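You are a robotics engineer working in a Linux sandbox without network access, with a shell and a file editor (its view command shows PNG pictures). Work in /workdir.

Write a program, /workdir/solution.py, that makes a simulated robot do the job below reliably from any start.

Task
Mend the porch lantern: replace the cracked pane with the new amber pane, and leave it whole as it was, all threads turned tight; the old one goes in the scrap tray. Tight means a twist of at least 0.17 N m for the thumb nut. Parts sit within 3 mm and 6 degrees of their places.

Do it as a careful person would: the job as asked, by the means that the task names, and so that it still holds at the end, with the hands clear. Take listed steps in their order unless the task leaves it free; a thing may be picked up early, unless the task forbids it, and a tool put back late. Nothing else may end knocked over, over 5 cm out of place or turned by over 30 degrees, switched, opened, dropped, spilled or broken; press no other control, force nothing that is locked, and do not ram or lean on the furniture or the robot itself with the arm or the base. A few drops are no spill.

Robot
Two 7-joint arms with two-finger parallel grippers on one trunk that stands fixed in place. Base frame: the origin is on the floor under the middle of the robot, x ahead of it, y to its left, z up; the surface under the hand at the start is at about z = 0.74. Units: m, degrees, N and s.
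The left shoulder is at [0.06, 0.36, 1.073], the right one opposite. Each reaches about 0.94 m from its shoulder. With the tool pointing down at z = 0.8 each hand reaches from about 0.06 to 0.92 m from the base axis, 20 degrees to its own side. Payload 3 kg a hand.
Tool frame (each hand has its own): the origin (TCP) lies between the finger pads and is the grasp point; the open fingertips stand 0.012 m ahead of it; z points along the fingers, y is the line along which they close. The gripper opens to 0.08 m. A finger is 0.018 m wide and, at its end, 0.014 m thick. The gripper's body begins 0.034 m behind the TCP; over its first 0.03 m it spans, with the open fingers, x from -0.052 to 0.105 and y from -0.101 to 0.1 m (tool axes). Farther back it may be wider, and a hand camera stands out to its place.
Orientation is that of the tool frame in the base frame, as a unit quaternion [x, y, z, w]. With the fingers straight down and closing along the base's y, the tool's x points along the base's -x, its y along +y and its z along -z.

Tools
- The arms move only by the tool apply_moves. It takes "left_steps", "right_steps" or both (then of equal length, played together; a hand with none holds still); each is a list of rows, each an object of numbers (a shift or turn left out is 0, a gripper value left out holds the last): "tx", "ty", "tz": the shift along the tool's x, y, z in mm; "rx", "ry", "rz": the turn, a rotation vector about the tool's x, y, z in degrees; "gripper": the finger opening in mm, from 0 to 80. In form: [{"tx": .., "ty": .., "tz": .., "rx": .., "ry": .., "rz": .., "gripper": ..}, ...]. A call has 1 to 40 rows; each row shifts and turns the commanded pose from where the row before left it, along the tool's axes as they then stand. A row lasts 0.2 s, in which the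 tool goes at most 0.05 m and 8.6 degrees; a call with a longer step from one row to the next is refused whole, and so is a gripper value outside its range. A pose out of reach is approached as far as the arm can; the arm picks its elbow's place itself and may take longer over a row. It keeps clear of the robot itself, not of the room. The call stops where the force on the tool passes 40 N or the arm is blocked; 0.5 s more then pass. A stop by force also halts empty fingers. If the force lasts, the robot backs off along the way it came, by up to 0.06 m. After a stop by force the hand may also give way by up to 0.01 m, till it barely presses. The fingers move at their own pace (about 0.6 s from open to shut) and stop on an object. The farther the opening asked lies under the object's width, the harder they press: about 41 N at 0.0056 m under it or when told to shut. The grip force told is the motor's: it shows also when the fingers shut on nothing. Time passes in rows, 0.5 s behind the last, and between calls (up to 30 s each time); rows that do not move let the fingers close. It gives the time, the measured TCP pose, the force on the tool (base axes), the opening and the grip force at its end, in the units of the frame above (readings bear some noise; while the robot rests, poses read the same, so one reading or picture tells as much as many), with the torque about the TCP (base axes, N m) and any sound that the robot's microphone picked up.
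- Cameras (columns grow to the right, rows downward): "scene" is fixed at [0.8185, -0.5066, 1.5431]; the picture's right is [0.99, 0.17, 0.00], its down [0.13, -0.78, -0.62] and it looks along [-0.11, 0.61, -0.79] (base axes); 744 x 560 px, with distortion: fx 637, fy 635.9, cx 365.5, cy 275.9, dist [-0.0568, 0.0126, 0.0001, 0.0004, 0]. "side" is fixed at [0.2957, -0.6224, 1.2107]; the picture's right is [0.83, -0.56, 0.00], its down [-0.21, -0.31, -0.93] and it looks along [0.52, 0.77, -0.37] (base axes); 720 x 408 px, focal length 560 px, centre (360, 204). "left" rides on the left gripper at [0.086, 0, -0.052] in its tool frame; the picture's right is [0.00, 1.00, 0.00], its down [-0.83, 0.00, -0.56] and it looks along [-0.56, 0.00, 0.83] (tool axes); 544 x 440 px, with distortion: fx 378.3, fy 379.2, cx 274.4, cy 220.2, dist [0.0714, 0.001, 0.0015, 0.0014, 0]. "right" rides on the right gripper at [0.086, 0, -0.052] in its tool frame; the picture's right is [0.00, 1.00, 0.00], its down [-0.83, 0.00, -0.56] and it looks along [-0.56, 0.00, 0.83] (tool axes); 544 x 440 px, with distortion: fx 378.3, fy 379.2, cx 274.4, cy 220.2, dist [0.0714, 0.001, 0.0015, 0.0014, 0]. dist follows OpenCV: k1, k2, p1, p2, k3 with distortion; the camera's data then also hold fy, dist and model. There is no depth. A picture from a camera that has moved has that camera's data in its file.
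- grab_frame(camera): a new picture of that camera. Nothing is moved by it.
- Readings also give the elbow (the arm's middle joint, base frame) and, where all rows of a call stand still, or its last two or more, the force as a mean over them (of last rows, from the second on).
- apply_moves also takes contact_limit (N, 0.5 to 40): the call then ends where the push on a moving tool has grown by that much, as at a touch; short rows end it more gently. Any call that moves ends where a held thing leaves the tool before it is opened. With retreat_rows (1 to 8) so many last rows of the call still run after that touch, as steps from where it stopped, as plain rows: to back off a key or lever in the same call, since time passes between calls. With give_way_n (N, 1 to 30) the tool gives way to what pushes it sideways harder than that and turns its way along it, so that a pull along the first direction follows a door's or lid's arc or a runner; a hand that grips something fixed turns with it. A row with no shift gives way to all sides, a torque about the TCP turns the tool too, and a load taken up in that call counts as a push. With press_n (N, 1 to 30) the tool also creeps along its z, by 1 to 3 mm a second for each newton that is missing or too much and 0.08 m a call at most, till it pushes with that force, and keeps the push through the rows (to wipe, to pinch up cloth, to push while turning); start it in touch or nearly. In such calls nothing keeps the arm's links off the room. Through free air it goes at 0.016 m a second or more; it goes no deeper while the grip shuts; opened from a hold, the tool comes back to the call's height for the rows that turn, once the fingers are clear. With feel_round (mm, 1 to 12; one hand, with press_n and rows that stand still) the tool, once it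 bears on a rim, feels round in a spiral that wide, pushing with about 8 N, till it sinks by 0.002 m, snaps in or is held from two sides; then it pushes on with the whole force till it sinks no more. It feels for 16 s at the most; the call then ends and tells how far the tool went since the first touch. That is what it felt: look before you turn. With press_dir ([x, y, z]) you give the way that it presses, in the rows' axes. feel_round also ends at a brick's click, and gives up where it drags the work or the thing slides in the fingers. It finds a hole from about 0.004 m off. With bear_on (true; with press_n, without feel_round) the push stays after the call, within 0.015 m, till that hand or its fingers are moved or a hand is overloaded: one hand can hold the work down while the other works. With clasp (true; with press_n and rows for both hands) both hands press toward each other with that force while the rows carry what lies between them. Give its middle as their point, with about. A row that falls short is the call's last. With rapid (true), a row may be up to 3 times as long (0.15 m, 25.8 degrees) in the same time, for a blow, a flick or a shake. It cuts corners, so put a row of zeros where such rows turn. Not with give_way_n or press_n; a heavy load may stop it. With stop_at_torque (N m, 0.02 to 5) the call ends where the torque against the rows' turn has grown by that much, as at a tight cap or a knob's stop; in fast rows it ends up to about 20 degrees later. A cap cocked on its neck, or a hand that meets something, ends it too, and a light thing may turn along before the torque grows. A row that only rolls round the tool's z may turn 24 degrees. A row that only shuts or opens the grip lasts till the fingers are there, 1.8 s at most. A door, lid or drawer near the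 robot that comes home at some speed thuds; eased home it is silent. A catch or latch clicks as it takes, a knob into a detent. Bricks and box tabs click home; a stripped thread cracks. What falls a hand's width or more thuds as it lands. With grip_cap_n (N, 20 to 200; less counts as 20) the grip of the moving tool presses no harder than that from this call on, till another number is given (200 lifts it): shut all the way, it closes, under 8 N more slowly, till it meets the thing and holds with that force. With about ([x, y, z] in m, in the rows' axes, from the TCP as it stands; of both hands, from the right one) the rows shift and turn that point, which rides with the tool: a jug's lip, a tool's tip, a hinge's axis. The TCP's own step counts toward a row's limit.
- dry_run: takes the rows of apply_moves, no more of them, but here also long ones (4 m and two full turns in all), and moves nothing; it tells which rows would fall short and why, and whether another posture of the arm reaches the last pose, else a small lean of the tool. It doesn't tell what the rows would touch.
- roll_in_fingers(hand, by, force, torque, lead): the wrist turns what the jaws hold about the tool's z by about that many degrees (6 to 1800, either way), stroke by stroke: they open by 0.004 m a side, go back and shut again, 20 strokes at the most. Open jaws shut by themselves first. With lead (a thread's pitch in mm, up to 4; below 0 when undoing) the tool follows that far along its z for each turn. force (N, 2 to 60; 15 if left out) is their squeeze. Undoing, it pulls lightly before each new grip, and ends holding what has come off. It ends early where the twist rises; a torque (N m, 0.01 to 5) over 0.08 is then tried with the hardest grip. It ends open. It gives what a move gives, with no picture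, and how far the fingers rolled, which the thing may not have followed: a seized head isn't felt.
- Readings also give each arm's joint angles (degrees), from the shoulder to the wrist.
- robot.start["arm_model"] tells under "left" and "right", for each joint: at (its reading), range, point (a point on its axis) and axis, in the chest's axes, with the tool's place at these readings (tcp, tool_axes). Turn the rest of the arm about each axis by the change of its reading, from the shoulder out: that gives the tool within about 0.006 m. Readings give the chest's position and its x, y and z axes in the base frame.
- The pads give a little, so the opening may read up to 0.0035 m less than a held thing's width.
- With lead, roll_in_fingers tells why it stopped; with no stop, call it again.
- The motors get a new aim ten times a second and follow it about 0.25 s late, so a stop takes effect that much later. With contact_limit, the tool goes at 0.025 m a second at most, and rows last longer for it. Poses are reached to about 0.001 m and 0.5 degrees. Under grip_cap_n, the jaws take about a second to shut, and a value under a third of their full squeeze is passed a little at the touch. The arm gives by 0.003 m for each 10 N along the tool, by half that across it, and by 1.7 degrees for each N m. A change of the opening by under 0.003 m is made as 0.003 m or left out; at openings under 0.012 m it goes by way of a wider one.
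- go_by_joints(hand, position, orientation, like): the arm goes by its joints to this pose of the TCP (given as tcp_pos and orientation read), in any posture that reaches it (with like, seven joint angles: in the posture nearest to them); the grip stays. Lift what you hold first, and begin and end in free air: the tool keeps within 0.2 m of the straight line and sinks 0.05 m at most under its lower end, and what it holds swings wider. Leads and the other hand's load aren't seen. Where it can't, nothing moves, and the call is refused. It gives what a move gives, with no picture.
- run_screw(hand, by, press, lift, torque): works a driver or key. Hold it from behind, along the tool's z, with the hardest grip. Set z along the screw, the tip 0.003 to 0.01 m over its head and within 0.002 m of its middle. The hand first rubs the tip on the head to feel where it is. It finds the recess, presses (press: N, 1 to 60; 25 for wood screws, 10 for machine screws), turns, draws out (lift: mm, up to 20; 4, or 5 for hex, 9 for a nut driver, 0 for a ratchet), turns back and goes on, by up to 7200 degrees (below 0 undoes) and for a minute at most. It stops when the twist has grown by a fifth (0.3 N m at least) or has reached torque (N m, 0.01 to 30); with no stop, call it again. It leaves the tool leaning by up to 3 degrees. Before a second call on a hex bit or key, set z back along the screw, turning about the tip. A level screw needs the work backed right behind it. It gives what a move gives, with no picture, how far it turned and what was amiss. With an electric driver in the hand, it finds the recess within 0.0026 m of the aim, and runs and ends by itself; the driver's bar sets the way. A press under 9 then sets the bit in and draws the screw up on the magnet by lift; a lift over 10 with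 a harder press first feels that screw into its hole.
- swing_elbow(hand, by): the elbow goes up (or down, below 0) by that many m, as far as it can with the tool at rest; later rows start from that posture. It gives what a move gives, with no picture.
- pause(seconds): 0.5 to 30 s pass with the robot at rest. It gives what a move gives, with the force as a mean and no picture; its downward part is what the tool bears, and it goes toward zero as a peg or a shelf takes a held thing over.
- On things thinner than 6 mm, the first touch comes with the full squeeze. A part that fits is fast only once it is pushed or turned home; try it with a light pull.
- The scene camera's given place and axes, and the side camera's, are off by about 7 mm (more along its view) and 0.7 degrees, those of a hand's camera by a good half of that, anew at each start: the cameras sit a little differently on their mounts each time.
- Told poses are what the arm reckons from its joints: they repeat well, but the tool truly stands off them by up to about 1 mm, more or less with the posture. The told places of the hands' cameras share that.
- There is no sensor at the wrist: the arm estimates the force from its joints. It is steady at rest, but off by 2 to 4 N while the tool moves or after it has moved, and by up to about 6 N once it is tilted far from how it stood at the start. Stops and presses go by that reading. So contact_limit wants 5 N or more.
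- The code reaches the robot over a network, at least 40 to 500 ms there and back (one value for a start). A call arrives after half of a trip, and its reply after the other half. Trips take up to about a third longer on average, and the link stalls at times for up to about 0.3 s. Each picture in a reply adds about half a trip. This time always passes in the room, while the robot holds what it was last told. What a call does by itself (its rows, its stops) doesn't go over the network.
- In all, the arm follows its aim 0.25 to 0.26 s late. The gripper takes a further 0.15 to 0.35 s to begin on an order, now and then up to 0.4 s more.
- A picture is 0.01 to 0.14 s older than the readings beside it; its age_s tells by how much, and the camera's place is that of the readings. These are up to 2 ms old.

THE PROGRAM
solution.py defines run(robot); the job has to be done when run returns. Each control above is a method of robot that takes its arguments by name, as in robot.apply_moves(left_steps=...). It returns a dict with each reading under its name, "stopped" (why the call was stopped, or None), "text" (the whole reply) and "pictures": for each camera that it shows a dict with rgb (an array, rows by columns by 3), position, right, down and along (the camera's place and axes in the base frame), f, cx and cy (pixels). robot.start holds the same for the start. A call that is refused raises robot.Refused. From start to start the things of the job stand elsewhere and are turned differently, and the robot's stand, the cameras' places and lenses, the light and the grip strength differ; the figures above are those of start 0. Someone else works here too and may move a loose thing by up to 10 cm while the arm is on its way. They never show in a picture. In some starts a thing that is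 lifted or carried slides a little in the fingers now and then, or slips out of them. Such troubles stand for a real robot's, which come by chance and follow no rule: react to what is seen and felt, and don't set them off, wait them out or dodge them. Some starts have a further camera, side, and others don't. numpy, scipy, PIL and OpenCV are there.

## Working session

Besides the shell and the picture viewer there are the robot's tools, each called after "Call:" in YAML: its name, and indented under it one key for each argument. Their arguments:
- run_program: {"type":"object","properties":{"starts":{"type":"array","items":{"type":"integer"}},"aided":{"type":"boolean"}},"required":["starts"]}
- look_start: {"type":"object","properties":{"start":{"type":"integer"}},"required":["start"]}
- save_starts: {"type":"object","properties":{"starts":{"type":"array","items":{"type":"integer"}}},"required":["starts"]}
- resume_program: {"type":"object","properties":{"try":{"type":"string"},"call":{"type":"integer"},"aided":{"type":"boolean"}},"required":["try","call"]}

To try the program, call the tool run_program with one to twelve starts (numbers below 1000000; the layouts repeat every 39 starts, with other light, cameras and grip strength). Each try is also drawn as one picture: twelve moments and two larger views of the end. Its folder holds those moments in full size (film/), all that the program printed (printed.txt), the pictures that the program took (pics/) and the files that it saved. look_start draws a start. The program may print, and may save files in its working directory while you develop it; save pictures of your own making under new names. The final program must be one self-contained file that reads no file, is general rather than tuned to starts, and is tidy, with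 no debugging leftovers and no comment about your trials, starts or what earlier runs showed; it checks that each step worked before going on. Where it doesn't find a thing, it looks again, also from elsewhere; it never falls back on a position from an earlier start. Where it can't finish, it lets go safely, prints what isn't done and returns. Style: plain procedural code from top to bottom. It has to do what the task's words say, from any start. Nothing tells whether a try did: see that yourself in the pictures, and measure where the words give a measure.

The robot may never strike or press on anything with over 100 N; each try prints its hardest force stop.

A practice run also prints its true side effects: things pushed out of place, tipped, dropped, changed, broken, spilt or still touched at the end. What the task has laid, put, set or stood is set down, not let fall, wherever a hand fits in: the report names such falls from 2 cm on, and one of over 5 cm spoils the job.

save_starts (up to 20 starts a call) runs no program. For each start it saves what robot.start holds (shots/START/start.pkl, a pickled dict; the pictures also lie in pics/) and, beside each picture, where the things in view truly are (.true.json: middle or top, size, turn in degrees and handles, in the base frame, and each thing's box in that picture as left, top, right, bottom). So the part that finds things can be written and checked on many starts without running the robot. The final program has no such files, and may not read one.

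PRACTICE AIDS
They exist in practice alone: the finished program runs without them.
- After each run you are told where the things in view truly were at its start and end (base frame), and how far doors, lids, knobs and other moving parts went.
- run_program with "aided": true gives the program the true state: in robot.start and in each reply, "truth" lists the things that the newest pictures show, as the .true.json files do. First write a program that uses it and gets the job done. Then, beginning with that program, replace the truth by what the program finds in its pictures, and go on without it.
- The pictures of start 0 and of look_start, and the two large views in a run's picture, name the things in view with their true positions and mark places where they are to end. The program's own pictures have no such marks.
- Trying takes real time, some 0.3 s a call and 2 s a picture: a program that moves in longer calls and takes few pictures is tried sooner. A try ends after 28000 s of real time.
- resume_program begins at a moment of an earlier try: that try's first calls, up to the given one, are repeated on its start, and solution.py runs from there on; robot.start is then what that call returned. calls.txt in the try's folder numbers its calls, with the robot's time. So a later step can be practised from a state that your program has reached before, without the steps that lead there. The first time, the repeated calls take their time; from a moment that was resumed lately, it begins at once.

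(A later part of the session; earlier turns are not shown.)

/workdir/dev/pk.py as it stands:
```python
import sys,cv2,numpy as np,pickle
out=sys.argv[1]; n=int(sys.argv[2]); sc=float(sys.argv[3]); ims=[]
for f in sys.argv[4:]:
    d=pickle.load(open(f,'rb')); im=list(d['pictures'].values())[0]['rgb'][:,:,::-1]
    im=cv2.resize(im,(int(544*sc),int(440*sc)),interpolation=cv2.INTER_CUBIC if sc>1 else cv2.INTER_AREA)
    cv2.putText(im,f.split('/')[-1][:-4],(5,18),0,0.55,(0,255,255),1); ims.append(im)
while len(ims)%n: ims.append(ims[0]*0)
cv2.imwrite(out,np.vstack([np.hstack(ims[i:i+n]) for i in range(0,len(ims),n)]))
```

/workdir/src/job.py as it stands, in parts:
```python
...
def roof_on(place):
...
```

```bash
cd /workdir && mkdir -p v && python dev/pk.py v/a.png 4 0.72 runs/015_start2/{001,002,003,004,009,011,013,016,017,018,030,048}_*.pkl && python dev/pk.py v/b.png 4 0.72 runs/015_start2/{049,050,053,055,058,060,061,064,066,067,070,071,072,075,076,079}_*.pkl; cat runs/015_start5/log.txt | cut -c1-220 | tail -50
```

```text
tray [0.708, -0.19, 0.752]
   STOP 436.2 row 1 (right hand): the force on the tool changed by as much as was asked
lay t443 p[0.6979, -0.1895, 0.7875] y90 Fz-1.6 w0.0695 | pane d[28.1, -0.5, -42.5] y-90 t90 
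lay t445 p[0.6925, -0.1895, 0.7718] y90 Fz-1.3 w0.0695 | pane d[33.5, -0.5, -26.8] y-90 t90 
laid t452 p[0.6454, -0.1901, 0.9689] y-0 Fz-0.7 w0.0695 | pane d[80.6, 0.1, -223.9] y-90 t90 | tray d[62.6, 0.1, -216.9] y-90 t0 
new pane [0.755, 0.154, 0.807] 2.0
new pane [0.755, 0.154, 0.807] 2.0
new gripped t476 p[0.7547, 0.1529, 0.8436] y2 Fz2.4 w0.0025 | pane d[0.3, 1.1, -36.6] y2 t3 
new up t479 p[0.7552, 0.1497, 0.9036] y2 Fz0.4 w0.0025 | pane d[-0.2, 1.3, -35.6] y2 t3 | stand d[-0.2, 6.3, -148.6] y2 t0 
new held t484 p[0.3273, 0.0164, 1.0416] y-88 Fz0.6 w0.0025 | pane d[0.7, -0.4, -35.6] y-88 t0 
insert 0 6.1 6.9 stuck False t508 p[0.4105, 0.0085, 0.9587] y-88 Fz1.6 w0.0025 | pane d[0.5, -0.5, -36.7] y-88 t0 | frame d[46.5, 1.5, -143.7] y-87 t0 
in t513 p[0.4103, 0.0083, 0.8596] y-88 Fz2.7 w0.0025 | pane d[0.7, -0.3, -36.6] y-88 t0 | frame d[46.7, 1.7, -44.6] y-87 t0 
glazed t520 p[0.4532, 0.01, 1.0005] y0 Fz1.0 w0.0234 | pane d[-42.2, -2.0, -183.5] y-88 t0 
   STOP 530.8 row 1 (left hand): the force on the tool changed by as much as was asked
roof held t535 p[0.4577, 0.0093, 0.9599] y0 Fz1.0 w0.0634 | roof d[-8.7, 205.7, -192.9] y-87 t0 
roof on t540 p[0.466, -0.1946, 1.0946] y-0 Fz2.0 w0.0634 | roof d[-17.0, 409.6, -327.6] y-87 t0 | frame d[-9.0, 204.6, -279.6] y-87 t0 
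nut [0.389, -0.186, 0.747] 0
nut [0.389, -0.186, 0.747] 0
nut gripped 0.023 0.0227 t568 p[0.3889, -0.186, 0.7546] y45 Fz0.9 w0.0227 | nut d[0.1, -1.0, -7.6] y-82 t0 
nut held t578 p[0.4221, 0.2588, 0.9594] y-0 Fz1.7 w0.0227 | nut d[1.9, -0.8, -7.4] y-127 t1 
   STOP 589.1 row 1 (left hand): the force on the tool changed by as much as was asked
nut on t589 p[0.4081, 0.0536, 0.9024] y58 Fz1.8 w0.022 | nut d[0.9, 0.4, -7.4] y-48 t0 
s0 t594 p[0.4088, 0.0533, 0.9017] y-230 Fz4.1 w0.0216 | nut d[0.2, -0.3, -7.7] y18 t0 | roof d[40.2, 161.7, -134.7] y-87 t0 
   STOP 602.9 row 2 (left hand): the torque grew by the amount asked
s1 t603 p[0.4082, 0.0532, 0.9019] y50 Fz1.1 w0.023 | nut d[0.8, -0.2, -7.9] y11 t0 | roof d[40.8, 161.8, -134.9] y-87 t0 
slow False t618 p[0.4089, 0.0534, 0.9011] y-32 Fz9.9 w0.023 | nut d[0.1, -0.4, -7.1] y-79 t0 | roof d[40.1, 161.6, -134.1] y-87 t0 
s2 t630 p[0.4081, 0.0543, 0.9003] y-231 Fz4.4 w0.023 | nut d[0.9, -0.3, -7.3] y-8 t0 | roof d[40.9, 160.7, -133.3] y-87 t0 
   STOP 640.2 row 3 (left hand): the torque grew by the amount asked
s3 t640 p[0.4083, 0.0536, 0.9011] y-1 Fz1.5 w0.0216 | nut d[0.7, -0.6, -8.1] y-68 t0 | roof d[40.7, 161.4, -134.1] y-87 t0 
slow False t654 p[0.4089, 0.0538, 0.901] y-32 Fz6.2 w0.0227 | nut d[0.1, -0.8, -8.0] y-157 t0 | roof d[40.1, 161.2, -134.0] y-87 t0 
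s4 t665 p[0.4086, 0.0529, 0.9006] y-230 Fz4.8 w0.0227 | nut d[0.4, 0.1, -8.6] y-84 t0 | roof d[40.4, 162.1, -133.6] y-87 t0 
s5 t677 p[0.4086, 0.0533, 0.9007] y-231 Fz4.2 w0.023 | nut d[0.4, -0.3, -9.7] y-13 t0 | roof d[40.4, 161.7, -133.7] y-87 t0 
s6 t688 p[0.4086, 0.0535, 0.9004] y-231 Fz4.7 w0.0216 | nut d[0.4, -0.5, -10.4] y61 t0 | roof d[40.4, 161.5, -133.4] y-87 t0 
s7 t700 p[0.409, 0.053, 0.9] y-231 Fz5.0 w0.023 | nut d[0.0, 0.0, -11.0] y133 t0 | roof d[40.0, 162.0, -133.0] y-87 t0 
s8 t712 p[0.4082, 0.0535, 0.9007] y-231 Fz4.5 w0.022 | nut d[0.8, -0.5, -11.7] y-157 t0 | roof d[40.8, 161.5, -133.7] y-87 t0 
   STOP 723.7 row 7 (left hand): the torque grew by the amount asked
s9 t724 p[0.4094, 0.0527, 0.9016] y-98 Fz3.6 w0.0212 | nut d[0.6, -0.7, -12.6] y60 t0 | roof d[103.6, 194.3, -134.6] y-48 t0 
   STOP 733.5 row 9 (left hand): the torque grew by the amount asked
slow True t734 p[0.409, 0.0532, 0.9016] y38 Fz2.4 w0.0212 | nut d[0.0, -1.2, -12.6] y60 t0 | roof d[104.0, 193.8, -134.6] y-48 t0 
nut [0.457, -0.186, 0.747] 0
nut [0.457, -0.186, 0.747] 0
nut gripped 0.0216 0.0216 t759 p[0.4565, -0.1861, 0.7554] y46 Fz1.8 w0.0216 | nut d[0.5, 0.1, -8.4] y-67 t1 
nut held t771 p[0.6003, 0.2442, 0.9583] y0 Fz1.1 w0.0216 | nut d[1.7, -0.2, -11.3] y-112 t1 
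   STOP 772.6 row 4 (left hand): the held thing left the tool
   STOP 777.6 row 5 (left hand): the force on the tool changed by as much as was asked
nut on t778 p[0.4698, 0.1734, 0.9013] y56 Fz1.5 w0.0 | nut d[-61.8, -126.4, -12.3] y62 t0 
   STOP 779.9 row 3 (left hand): the torque grew by the amount asked
s0 t780 p[0.4696, 0.1735, 0.898] y14 Fz1.1 w0.0 | nut d[-61.6, -126.5, -9.0] y62 t0 | roof d[43.4, 73.5, -131.0] y-48 t0 
   STOP 789.2 row 8 (left hand): the torque grew by the amount asked
slow True t789 p[0.4653, 0.1697, 0.9006] y39 Fz2.0 w0.005 | nut d[-56.3, -122.7, -11.6] y61 t0 | roof d[47.7, 77.3, -133.6] y-48 t0 
```

View /workdir/v/a.png

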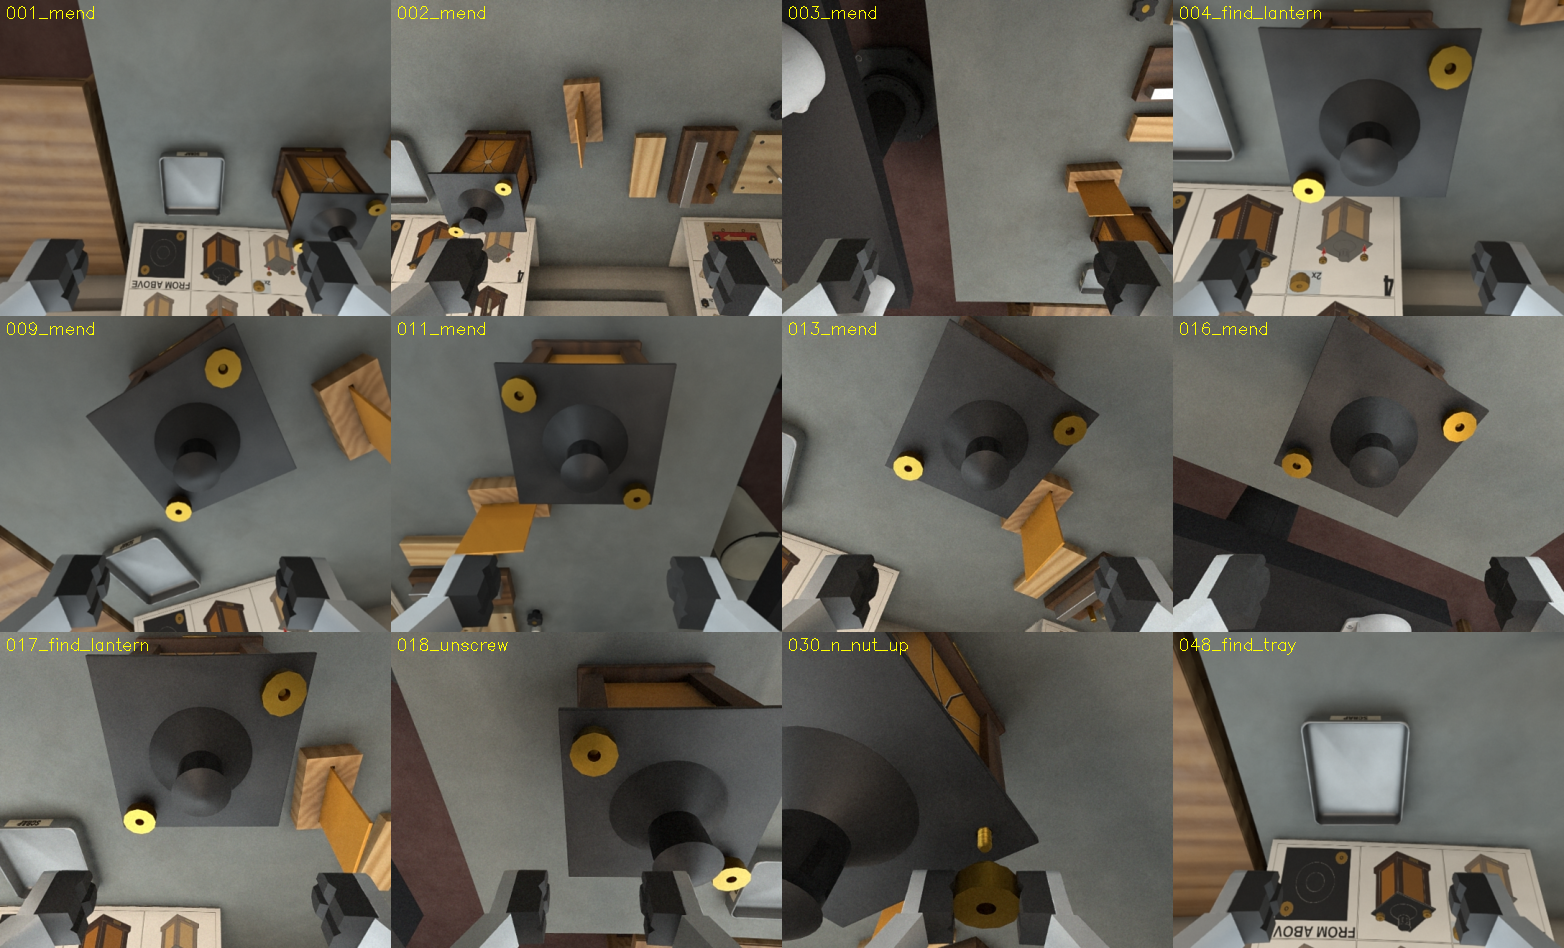

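View /workdir/v/b.png

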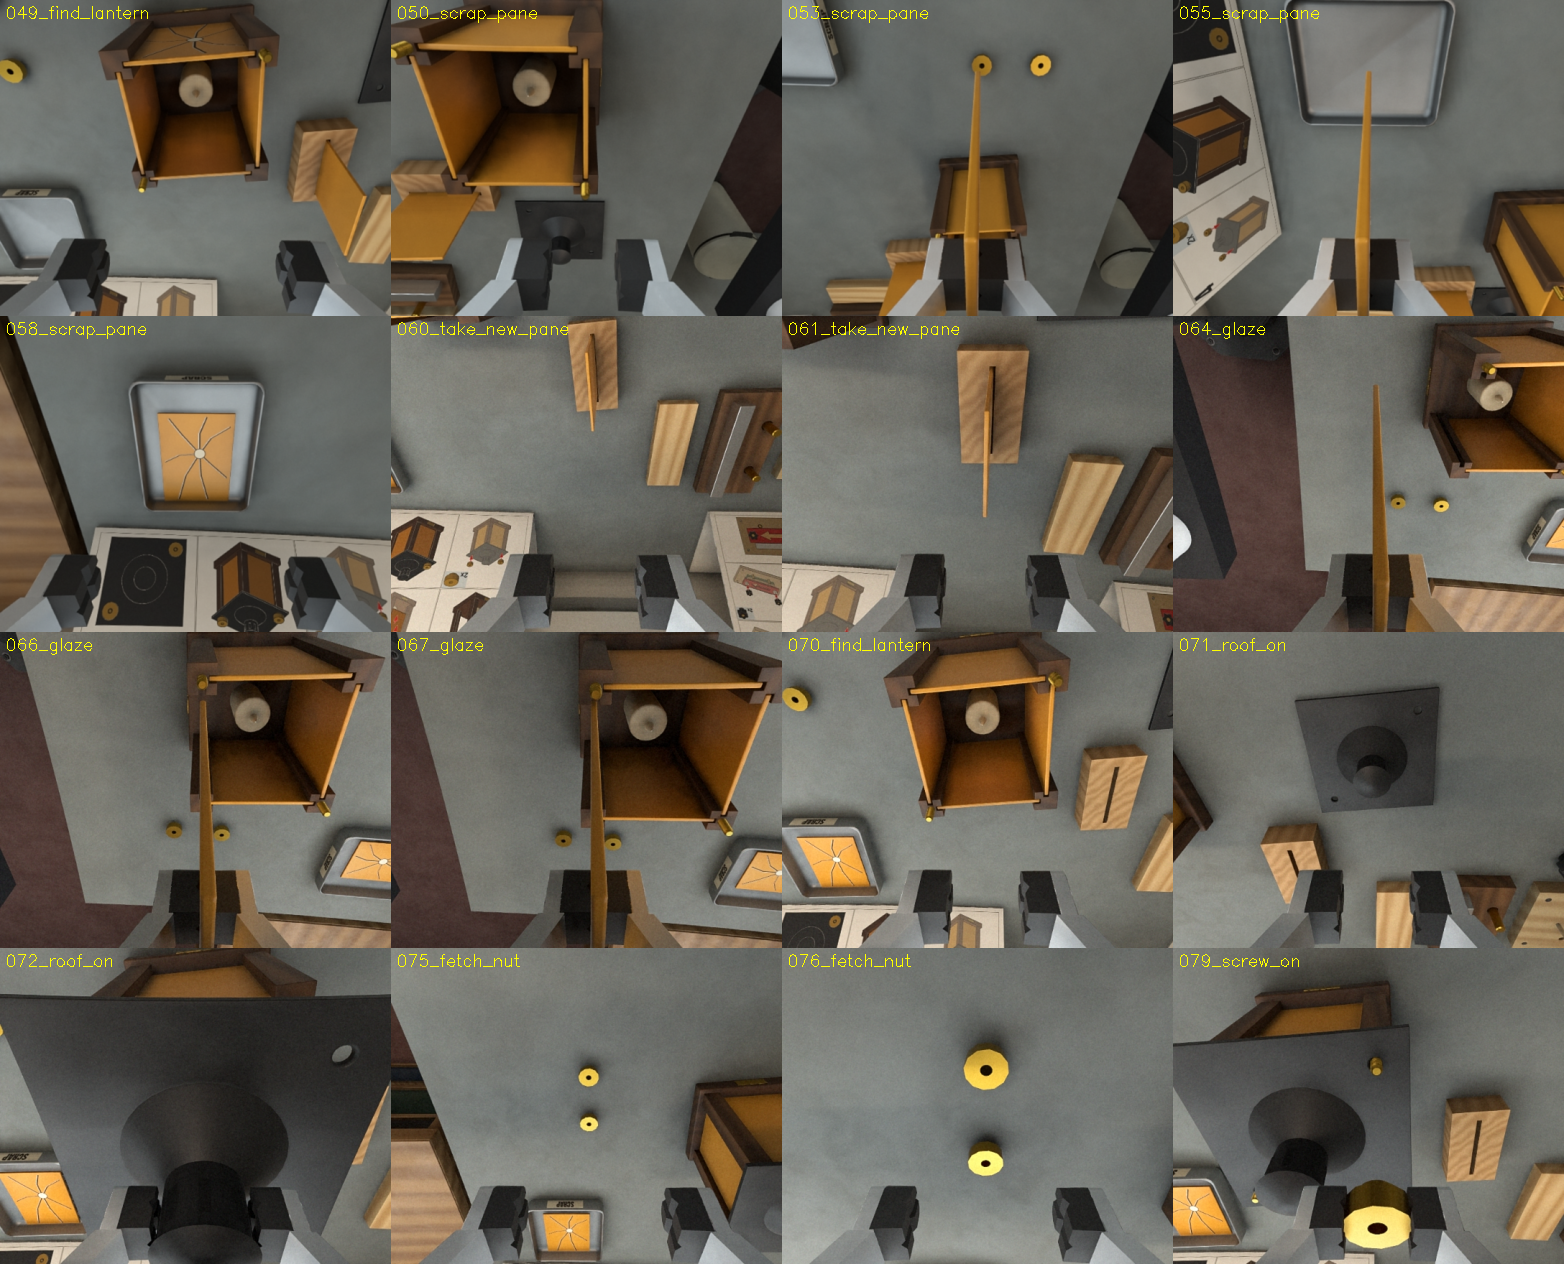

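```bash
cd /workdir && grep -n -B6 -A6 " 530\.\| 531\." runs/015_start5/calls.txt | cut -c1-200 | head -40; python - <<'E'
import pickle,glob,numpy as np
for f in sorted(glob.glob('runs/015_start5/*roof_on.pkl'))+sorted(glob.glob('runs/015_start5/*roof_held.pkl')):
    d=pickle.load(open(f,'rb')); print(f,d['clock'],d['left_tcp_pos'],d['left_wrist_force'],d['left_joint angles']); print([ (t['name'],t.get('centre'),t.get('yaw')) for t in d['truth'] if 'roof' in t['name']])
d=pickle.load(open('runs/015_start2/049_find_lantern.pkl','rb'))
for t in d['truth']: print(t)
print(d.keys()); print({k:v for k,v in d['pictures']['right'].items() if k!='rgb'})
E
grep -h STOP runs/015_start*/log.txt | cut -d' ' -f6- | cut -c1-90 | sed 's/row [0-9]*//' | sort | uniq -c
```

```text
325-325 522.3 s apply_moves
326-326 525.5 s apply_moves
327-327 525.6 s grab_frame
328-328 527.1 s apply_moves
329-329 528.5 s apply_moves
330-330 529.4 s apply_moves
331:331 530.8 s apply_moves
332-332 532.6 s apply_moves
333-333 535.0 s apply_moves
334-334 535.2 s grab_frame
335-335 535.4 s grab_frame
336-336 537.5 s apply_moves
337-337 538.4 s apply_moves
runs/015_start5/070_roof_on.pkl 525.5 [0.3818, 0.2654, 0.9384] [0.1, -0.5, 1.4] [22.2, -24.6, -6.7, 166.0, -5.1, 38.5, 20.3]
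[('lantern roof', [0.429, 0.264, 0.767], -88.0)]
runs/015_start5/071_roof_on.pkl 535.0 [0.4577, 0.0093, 0.9599] [0.4, 0.7, 1.0] [33.6, 5.5, 7.9, 129.5, -1.4, 45.0, 42.7]
[('lantern roof', [0.449, 0.215, 0.767], -87.0)]
runs/015_start5/073_n_roof_on.pkl 539.9 [0.466, -0.1946, 1.0946] [0.2, -0.2, 2.0] [45.5, 25.0, 10.6, 80.9, -4.7, 74.4, 56.4]
[('lantern roof', [0.449, 0.215, 0.767], -87.0)]
runs/015_start5/072_n_roof_held.pkl 535.0 [0.4577, 0.0093, 0.9599] [0.4, 0.7, 1.0] [33.6, 5.5, 7.9, 129.5, -1.4, 45.0, 42.7]
[('lantern roof', [0.449, 0.215, 0.767], -87.0)]
{'name': 'amber pane', 'centre': [0.672, 0.105, 0.807], 'size': [0.083, 0.003, 0.119], 'yaw': 5.0, 'tilt': 3, 'foot_top_z': [0.748, 0.867]}
{'name': 'amber pane', 'centre': [0.561, -0.098, 0.817], 'size': [0.083, 0.003, 0.119], 'yaw': 5.0, 'tilt': 0, 'foot_top_z': [0.758, 0.877]}
{'name': 'amber pane', 'centre': [0.603, -0.048, 0.817], 'size': [0.083, 0.003, 0.119], 'yaw': 95.0, 'tilt': 0, 'foot_top_z': [0.758, 0.877]}
{'name': 'amber pane', 'centre': [0.552, -0.006, 0.817], 'size': [0.083, 0.003, 0.119], 'yaw': -175.0, 'tilt': 0, 'foot_top_z': [0.758, 0.877]}
{'name': 'lantern roof', 'centre': [0.527, 0.199, 0.767], 'size': [0.128, 0.128, 0.054], 'yaw': -85.0, 'tilt': 0, 'foot_top_z': [0.74, 0.794]}
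{'name': 'thumb nut', 'centre': [0.488, -0.251, 0.747], 'size': [0.024, 0.024, 0.014], 'yaw': -67.0, 'tilt': 0, 'foot_top_z': [0.74, 0.754]}
{'name': 'thumb nut', 'centre': [0.558, -0.25, 0.747], 'size': [0.024, 0.024, 0.014], 'yaw': -69.0, 'tilt': 0, 'foot_top_z': [0.74, 0.754]}
{'name': 'cracked pane', 'centre': [0.511, -0.056, 0.817], 'size': [0.083, 0.003, 0.119], 'yaw': -85.0, 'tilt': 0, 'foot_top_z': [0.758, 0.877]}
{'name': 'scrap tray', 'top': [0.808, -0.29, 0.744], 'size': [0.124, 0.154], 'yaw': -90.0}
{'name': 'lantern frame', 'centre': [0.557, -0.052, 0.815], 'size': [0.12, 0.12, 0.151], 'yaw': -85.0, 'tilt': 0, 'foot_top_z': [0.74, 0.891]}
{'name': 'pane stand', 'centre': [0.672, 0.108, 0.755], 'size': [0.11, 0.06, 0.03], 'yaw': 5.0, 'tilt': 0, 'foot_top_z': [0.74, 0.77]}
{'name': 'scrap tray', 'centre': [0.808, -0.29, 0.752], 'size': [0.13, 0.16, 0.025], 'yaw': -90.0, 'tilt': 0, 'foot_top_z': [0.74, 0.765]}
dict_keys(['stopped', 'text', 'clock', 'left_tcp_pos', 'left_orientation', 'left_wrist_force', 'left_ft_torque', 'left_gripper_width', 'left_grasp_force', 'left_joint angles', 'left_elbow', 'right_tcp_pos', 'right_orientation', 'right_wrist_force', 'right_ft_torque', 'right_gripper_width', 'right_grasp_force', 'right_joint angles', 'right_elbow', "right joints allow a turn about the tool's z of", 'chest position', 'chest axes', 'truth', 'pictures', 'taken'])
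{'position': array([ 0.4674, -0.0511,  1.0513]), 'right': array([-0.0014,  1.    ,  0.005 ]), 'down': array([ 0.8278, -0.0017,  0.561 ]), 'along': array([ 0.561 ,  0.0049, -0.8278]), 'f': 378.3, 'cx': 274.4, 'cy': 220.2, 'fy': 379.2, 'dist': array([0.0714, 0.001 , 0.0015, 0.0014, 0.    ]), 'model': 'radial', 'age_s': 0.035}
     54  (left hand): the force on the tool changed by as much as was asked
      2  (left hand): the force on the tool passed its limit at 40 N (the readings are from a
      1  (left hand): the force on the tool passed its limit at 42 N (the readings are from a
      2  (left hand): the force on the tool passed its limit at 45 N (the readings are from a
      2  (left hand): the force on the tool passed its limit at 46 N (the readings are from a
      1  (left hand): the force on the tool passed its limit at 50 N (the readings are from a
      1  (left hand): the force on the tool passed its limit at 55 N (the readings are from a
      1  (left hand): the force on the tool passed its limit at 62 N (the readings are from a
      7  (left hand): the held thing left the tool
     47  (left hand): the torque grew by the amount asked
      5  (right hand): the force on the tool changed by as much as was asked
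      1  (right hand): the force on the tool passed its limit at 40 N (the readings are from 
```

```bash
cd /workdir && python dev/pk.py v/a.png 4 0.72 runs/015_start{4,5,7,8,9,10,11}/002_*.pkl runs/014_start{3,6}/002_*.pkl runs/012_start1/002_*.pkl runs/015_start{4,5,7,8,9,10}/013_*.pkl
```

```text
(no output)
```

View /workdir/v/a.png

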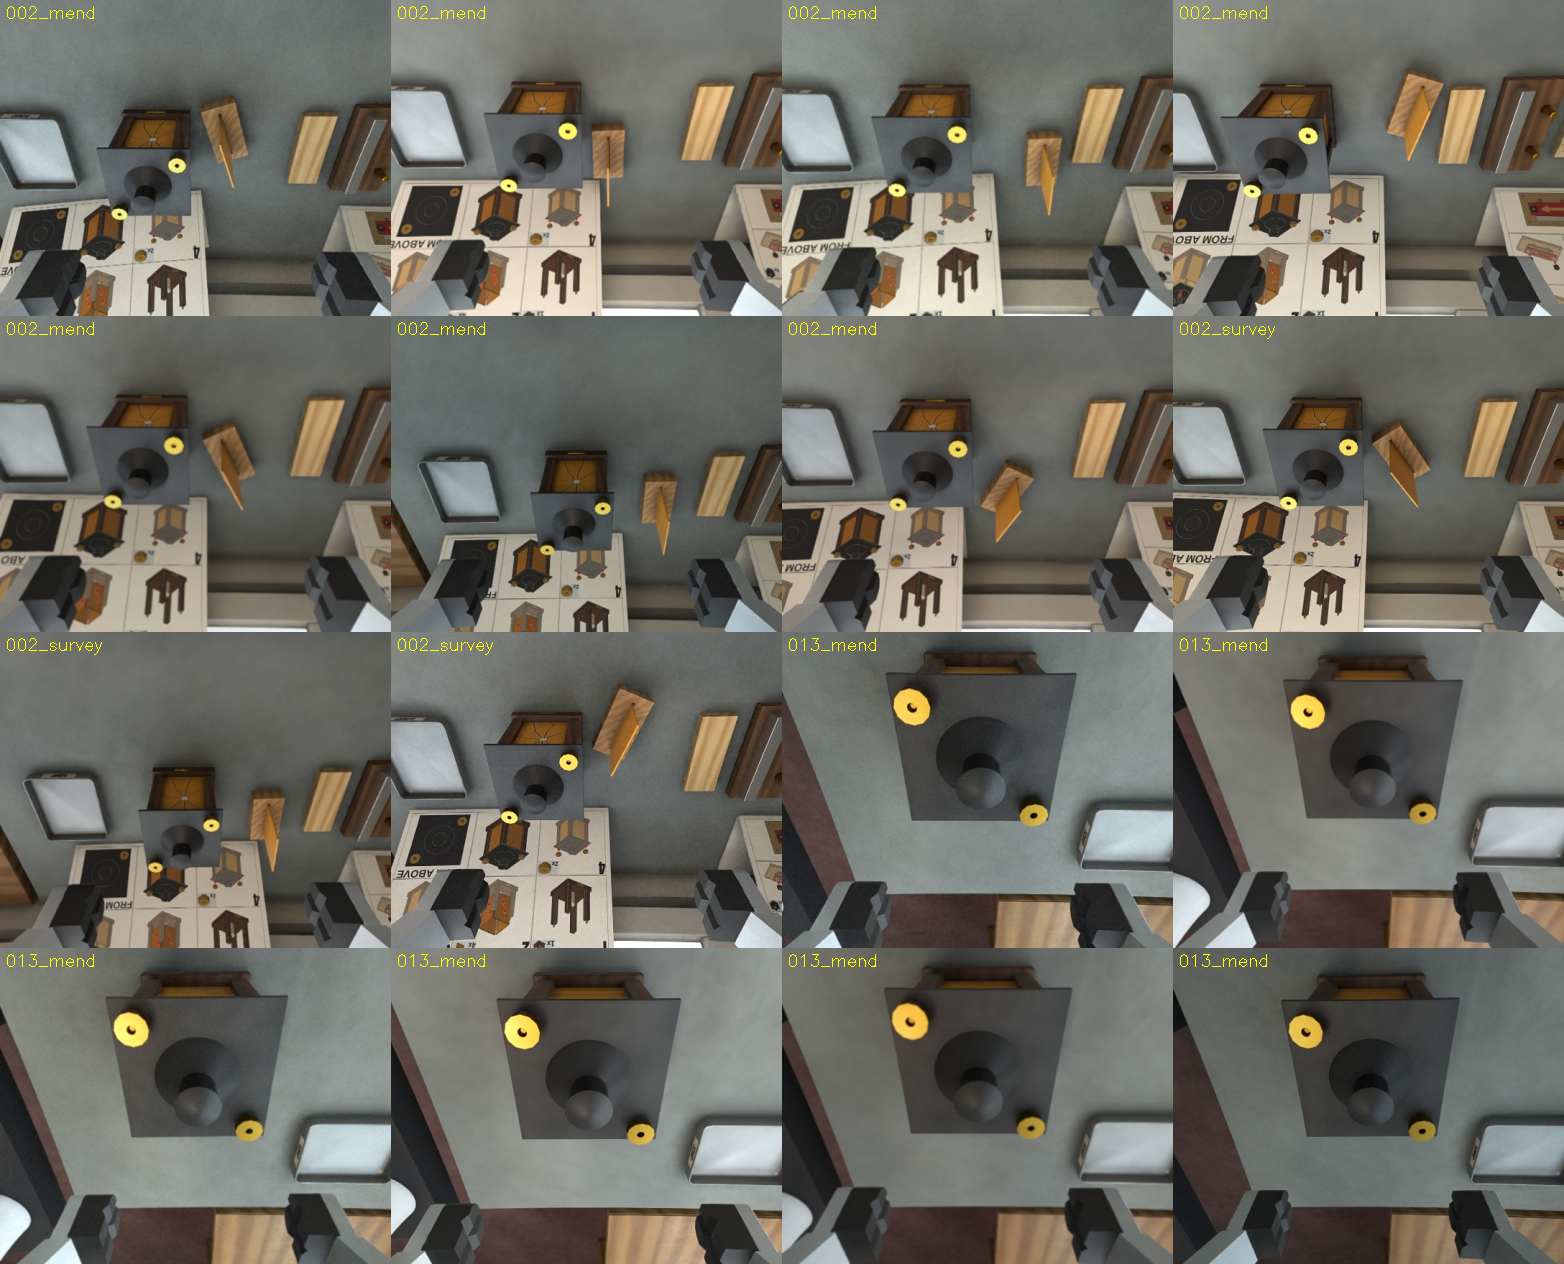

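```bash
cd /workdir && grep -l roll_in_fingers runs/*/solution.py dev/*.py; grep -h roll_in_fingers runs/*/solution.py | sort | uniq | cut -c1-200; for r in $(grep -l roll_in_fingers runs/*/solution.py); do echo == $r; grep -i -h -A1 "roll" $(dirname $r)/printed.txt | cut -c1-260 | head -12; done
```

```text
runs/003_start1/solution.py
runs/011_start5/solution.py
dev/e1.py
dev/e8.py
        r=note(robot.roll_in_fingers(hand=h,by=200,lead=1.0,torque=tq)); CMD[h]=pose(h)
    r=note(robot.roll_in_fingers(hand='left',by=-360,lead=-1.0),True)
== runs/003_start1/solution.py
fingers rolled: -360.0
strokes: 7
dict_keys(['stopped', 'text', 'clock', 'left_tcp_pos', 'left_orientation', 'left_wrist_force', 'left_mean force', 'left_ft_torque', 'left_gripper_width', 'left_grasp_force', 'left_joint angles', 'left_elbow', 'right_tcp_pos', 'right_orientation', 'right_wrist_
[{'name': 'thumb nut', 'centre': [0.632, 0.091, 0.89], 'size': [0.024, 0.024, 0.014], 'yaw': -57.0, 'tilt': 0, 'foot_top_z': [0.883, 0.897]}, {'name': 'thumb nut', 'centre': [0.739, 0.165, 0.889], 'size': [0.024, 0.024, 0.014], 'yaw': -10.0, 'tilt': 0, 'foot_t
--
fingers rolled: -360.0
strokes: 4
== runs/011_start5/solution.py
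['stops so far: 1, the hardest at 40 N', 'fingers rolled: 1.0', 'strokes: 2', 'stopped: the twist at the wrist rose to the torque asked for']
roll 0.12 cmd -46.0 lag 0.0 nut -47 roof -67 Tz -0.04 Fz 0.6 w 0.0349
loosened cmd -15.0 lag -0.7 nut -44 roof 2 Tz -0.31 Fz 13.9 w 0.022
--
['stops so far: 1, the hardest at 40 N', 'fingers rolled: 18.0', 'strokes: 2', 'stopped: the twist at the wrist rose to the torque asked for']
roll 0.17 cmd -62.7 lag 0.0 nut -43 roof 2 Tz -0.07 Fz 1.0 w 0.0367
loosened cmd -15.0 lag -0.1 nut 48 roof 3 Tz -0.02 Fz 18.9 w 0.0216
--
['stops so far: 1, the hardest at 40 N', 'fingers rolled: 106.0', 'strokes: 3', 'stopped: the twist at the wrist rose to the torque asked for']
roll 0.25 cmd -103.6 lag 0.0 nut -23 roof -13 Tz -0.13 Fz 0.8 w 0.0367
gripped t183.3 p[0.3568, -0.0169, 0.8999] d[-0.2  0.1 -0.1] yaw -90.1 F[0.1, -0.7, 1.7] Tz-0.1 w0.0227 g35.8 j7 -35.8
```

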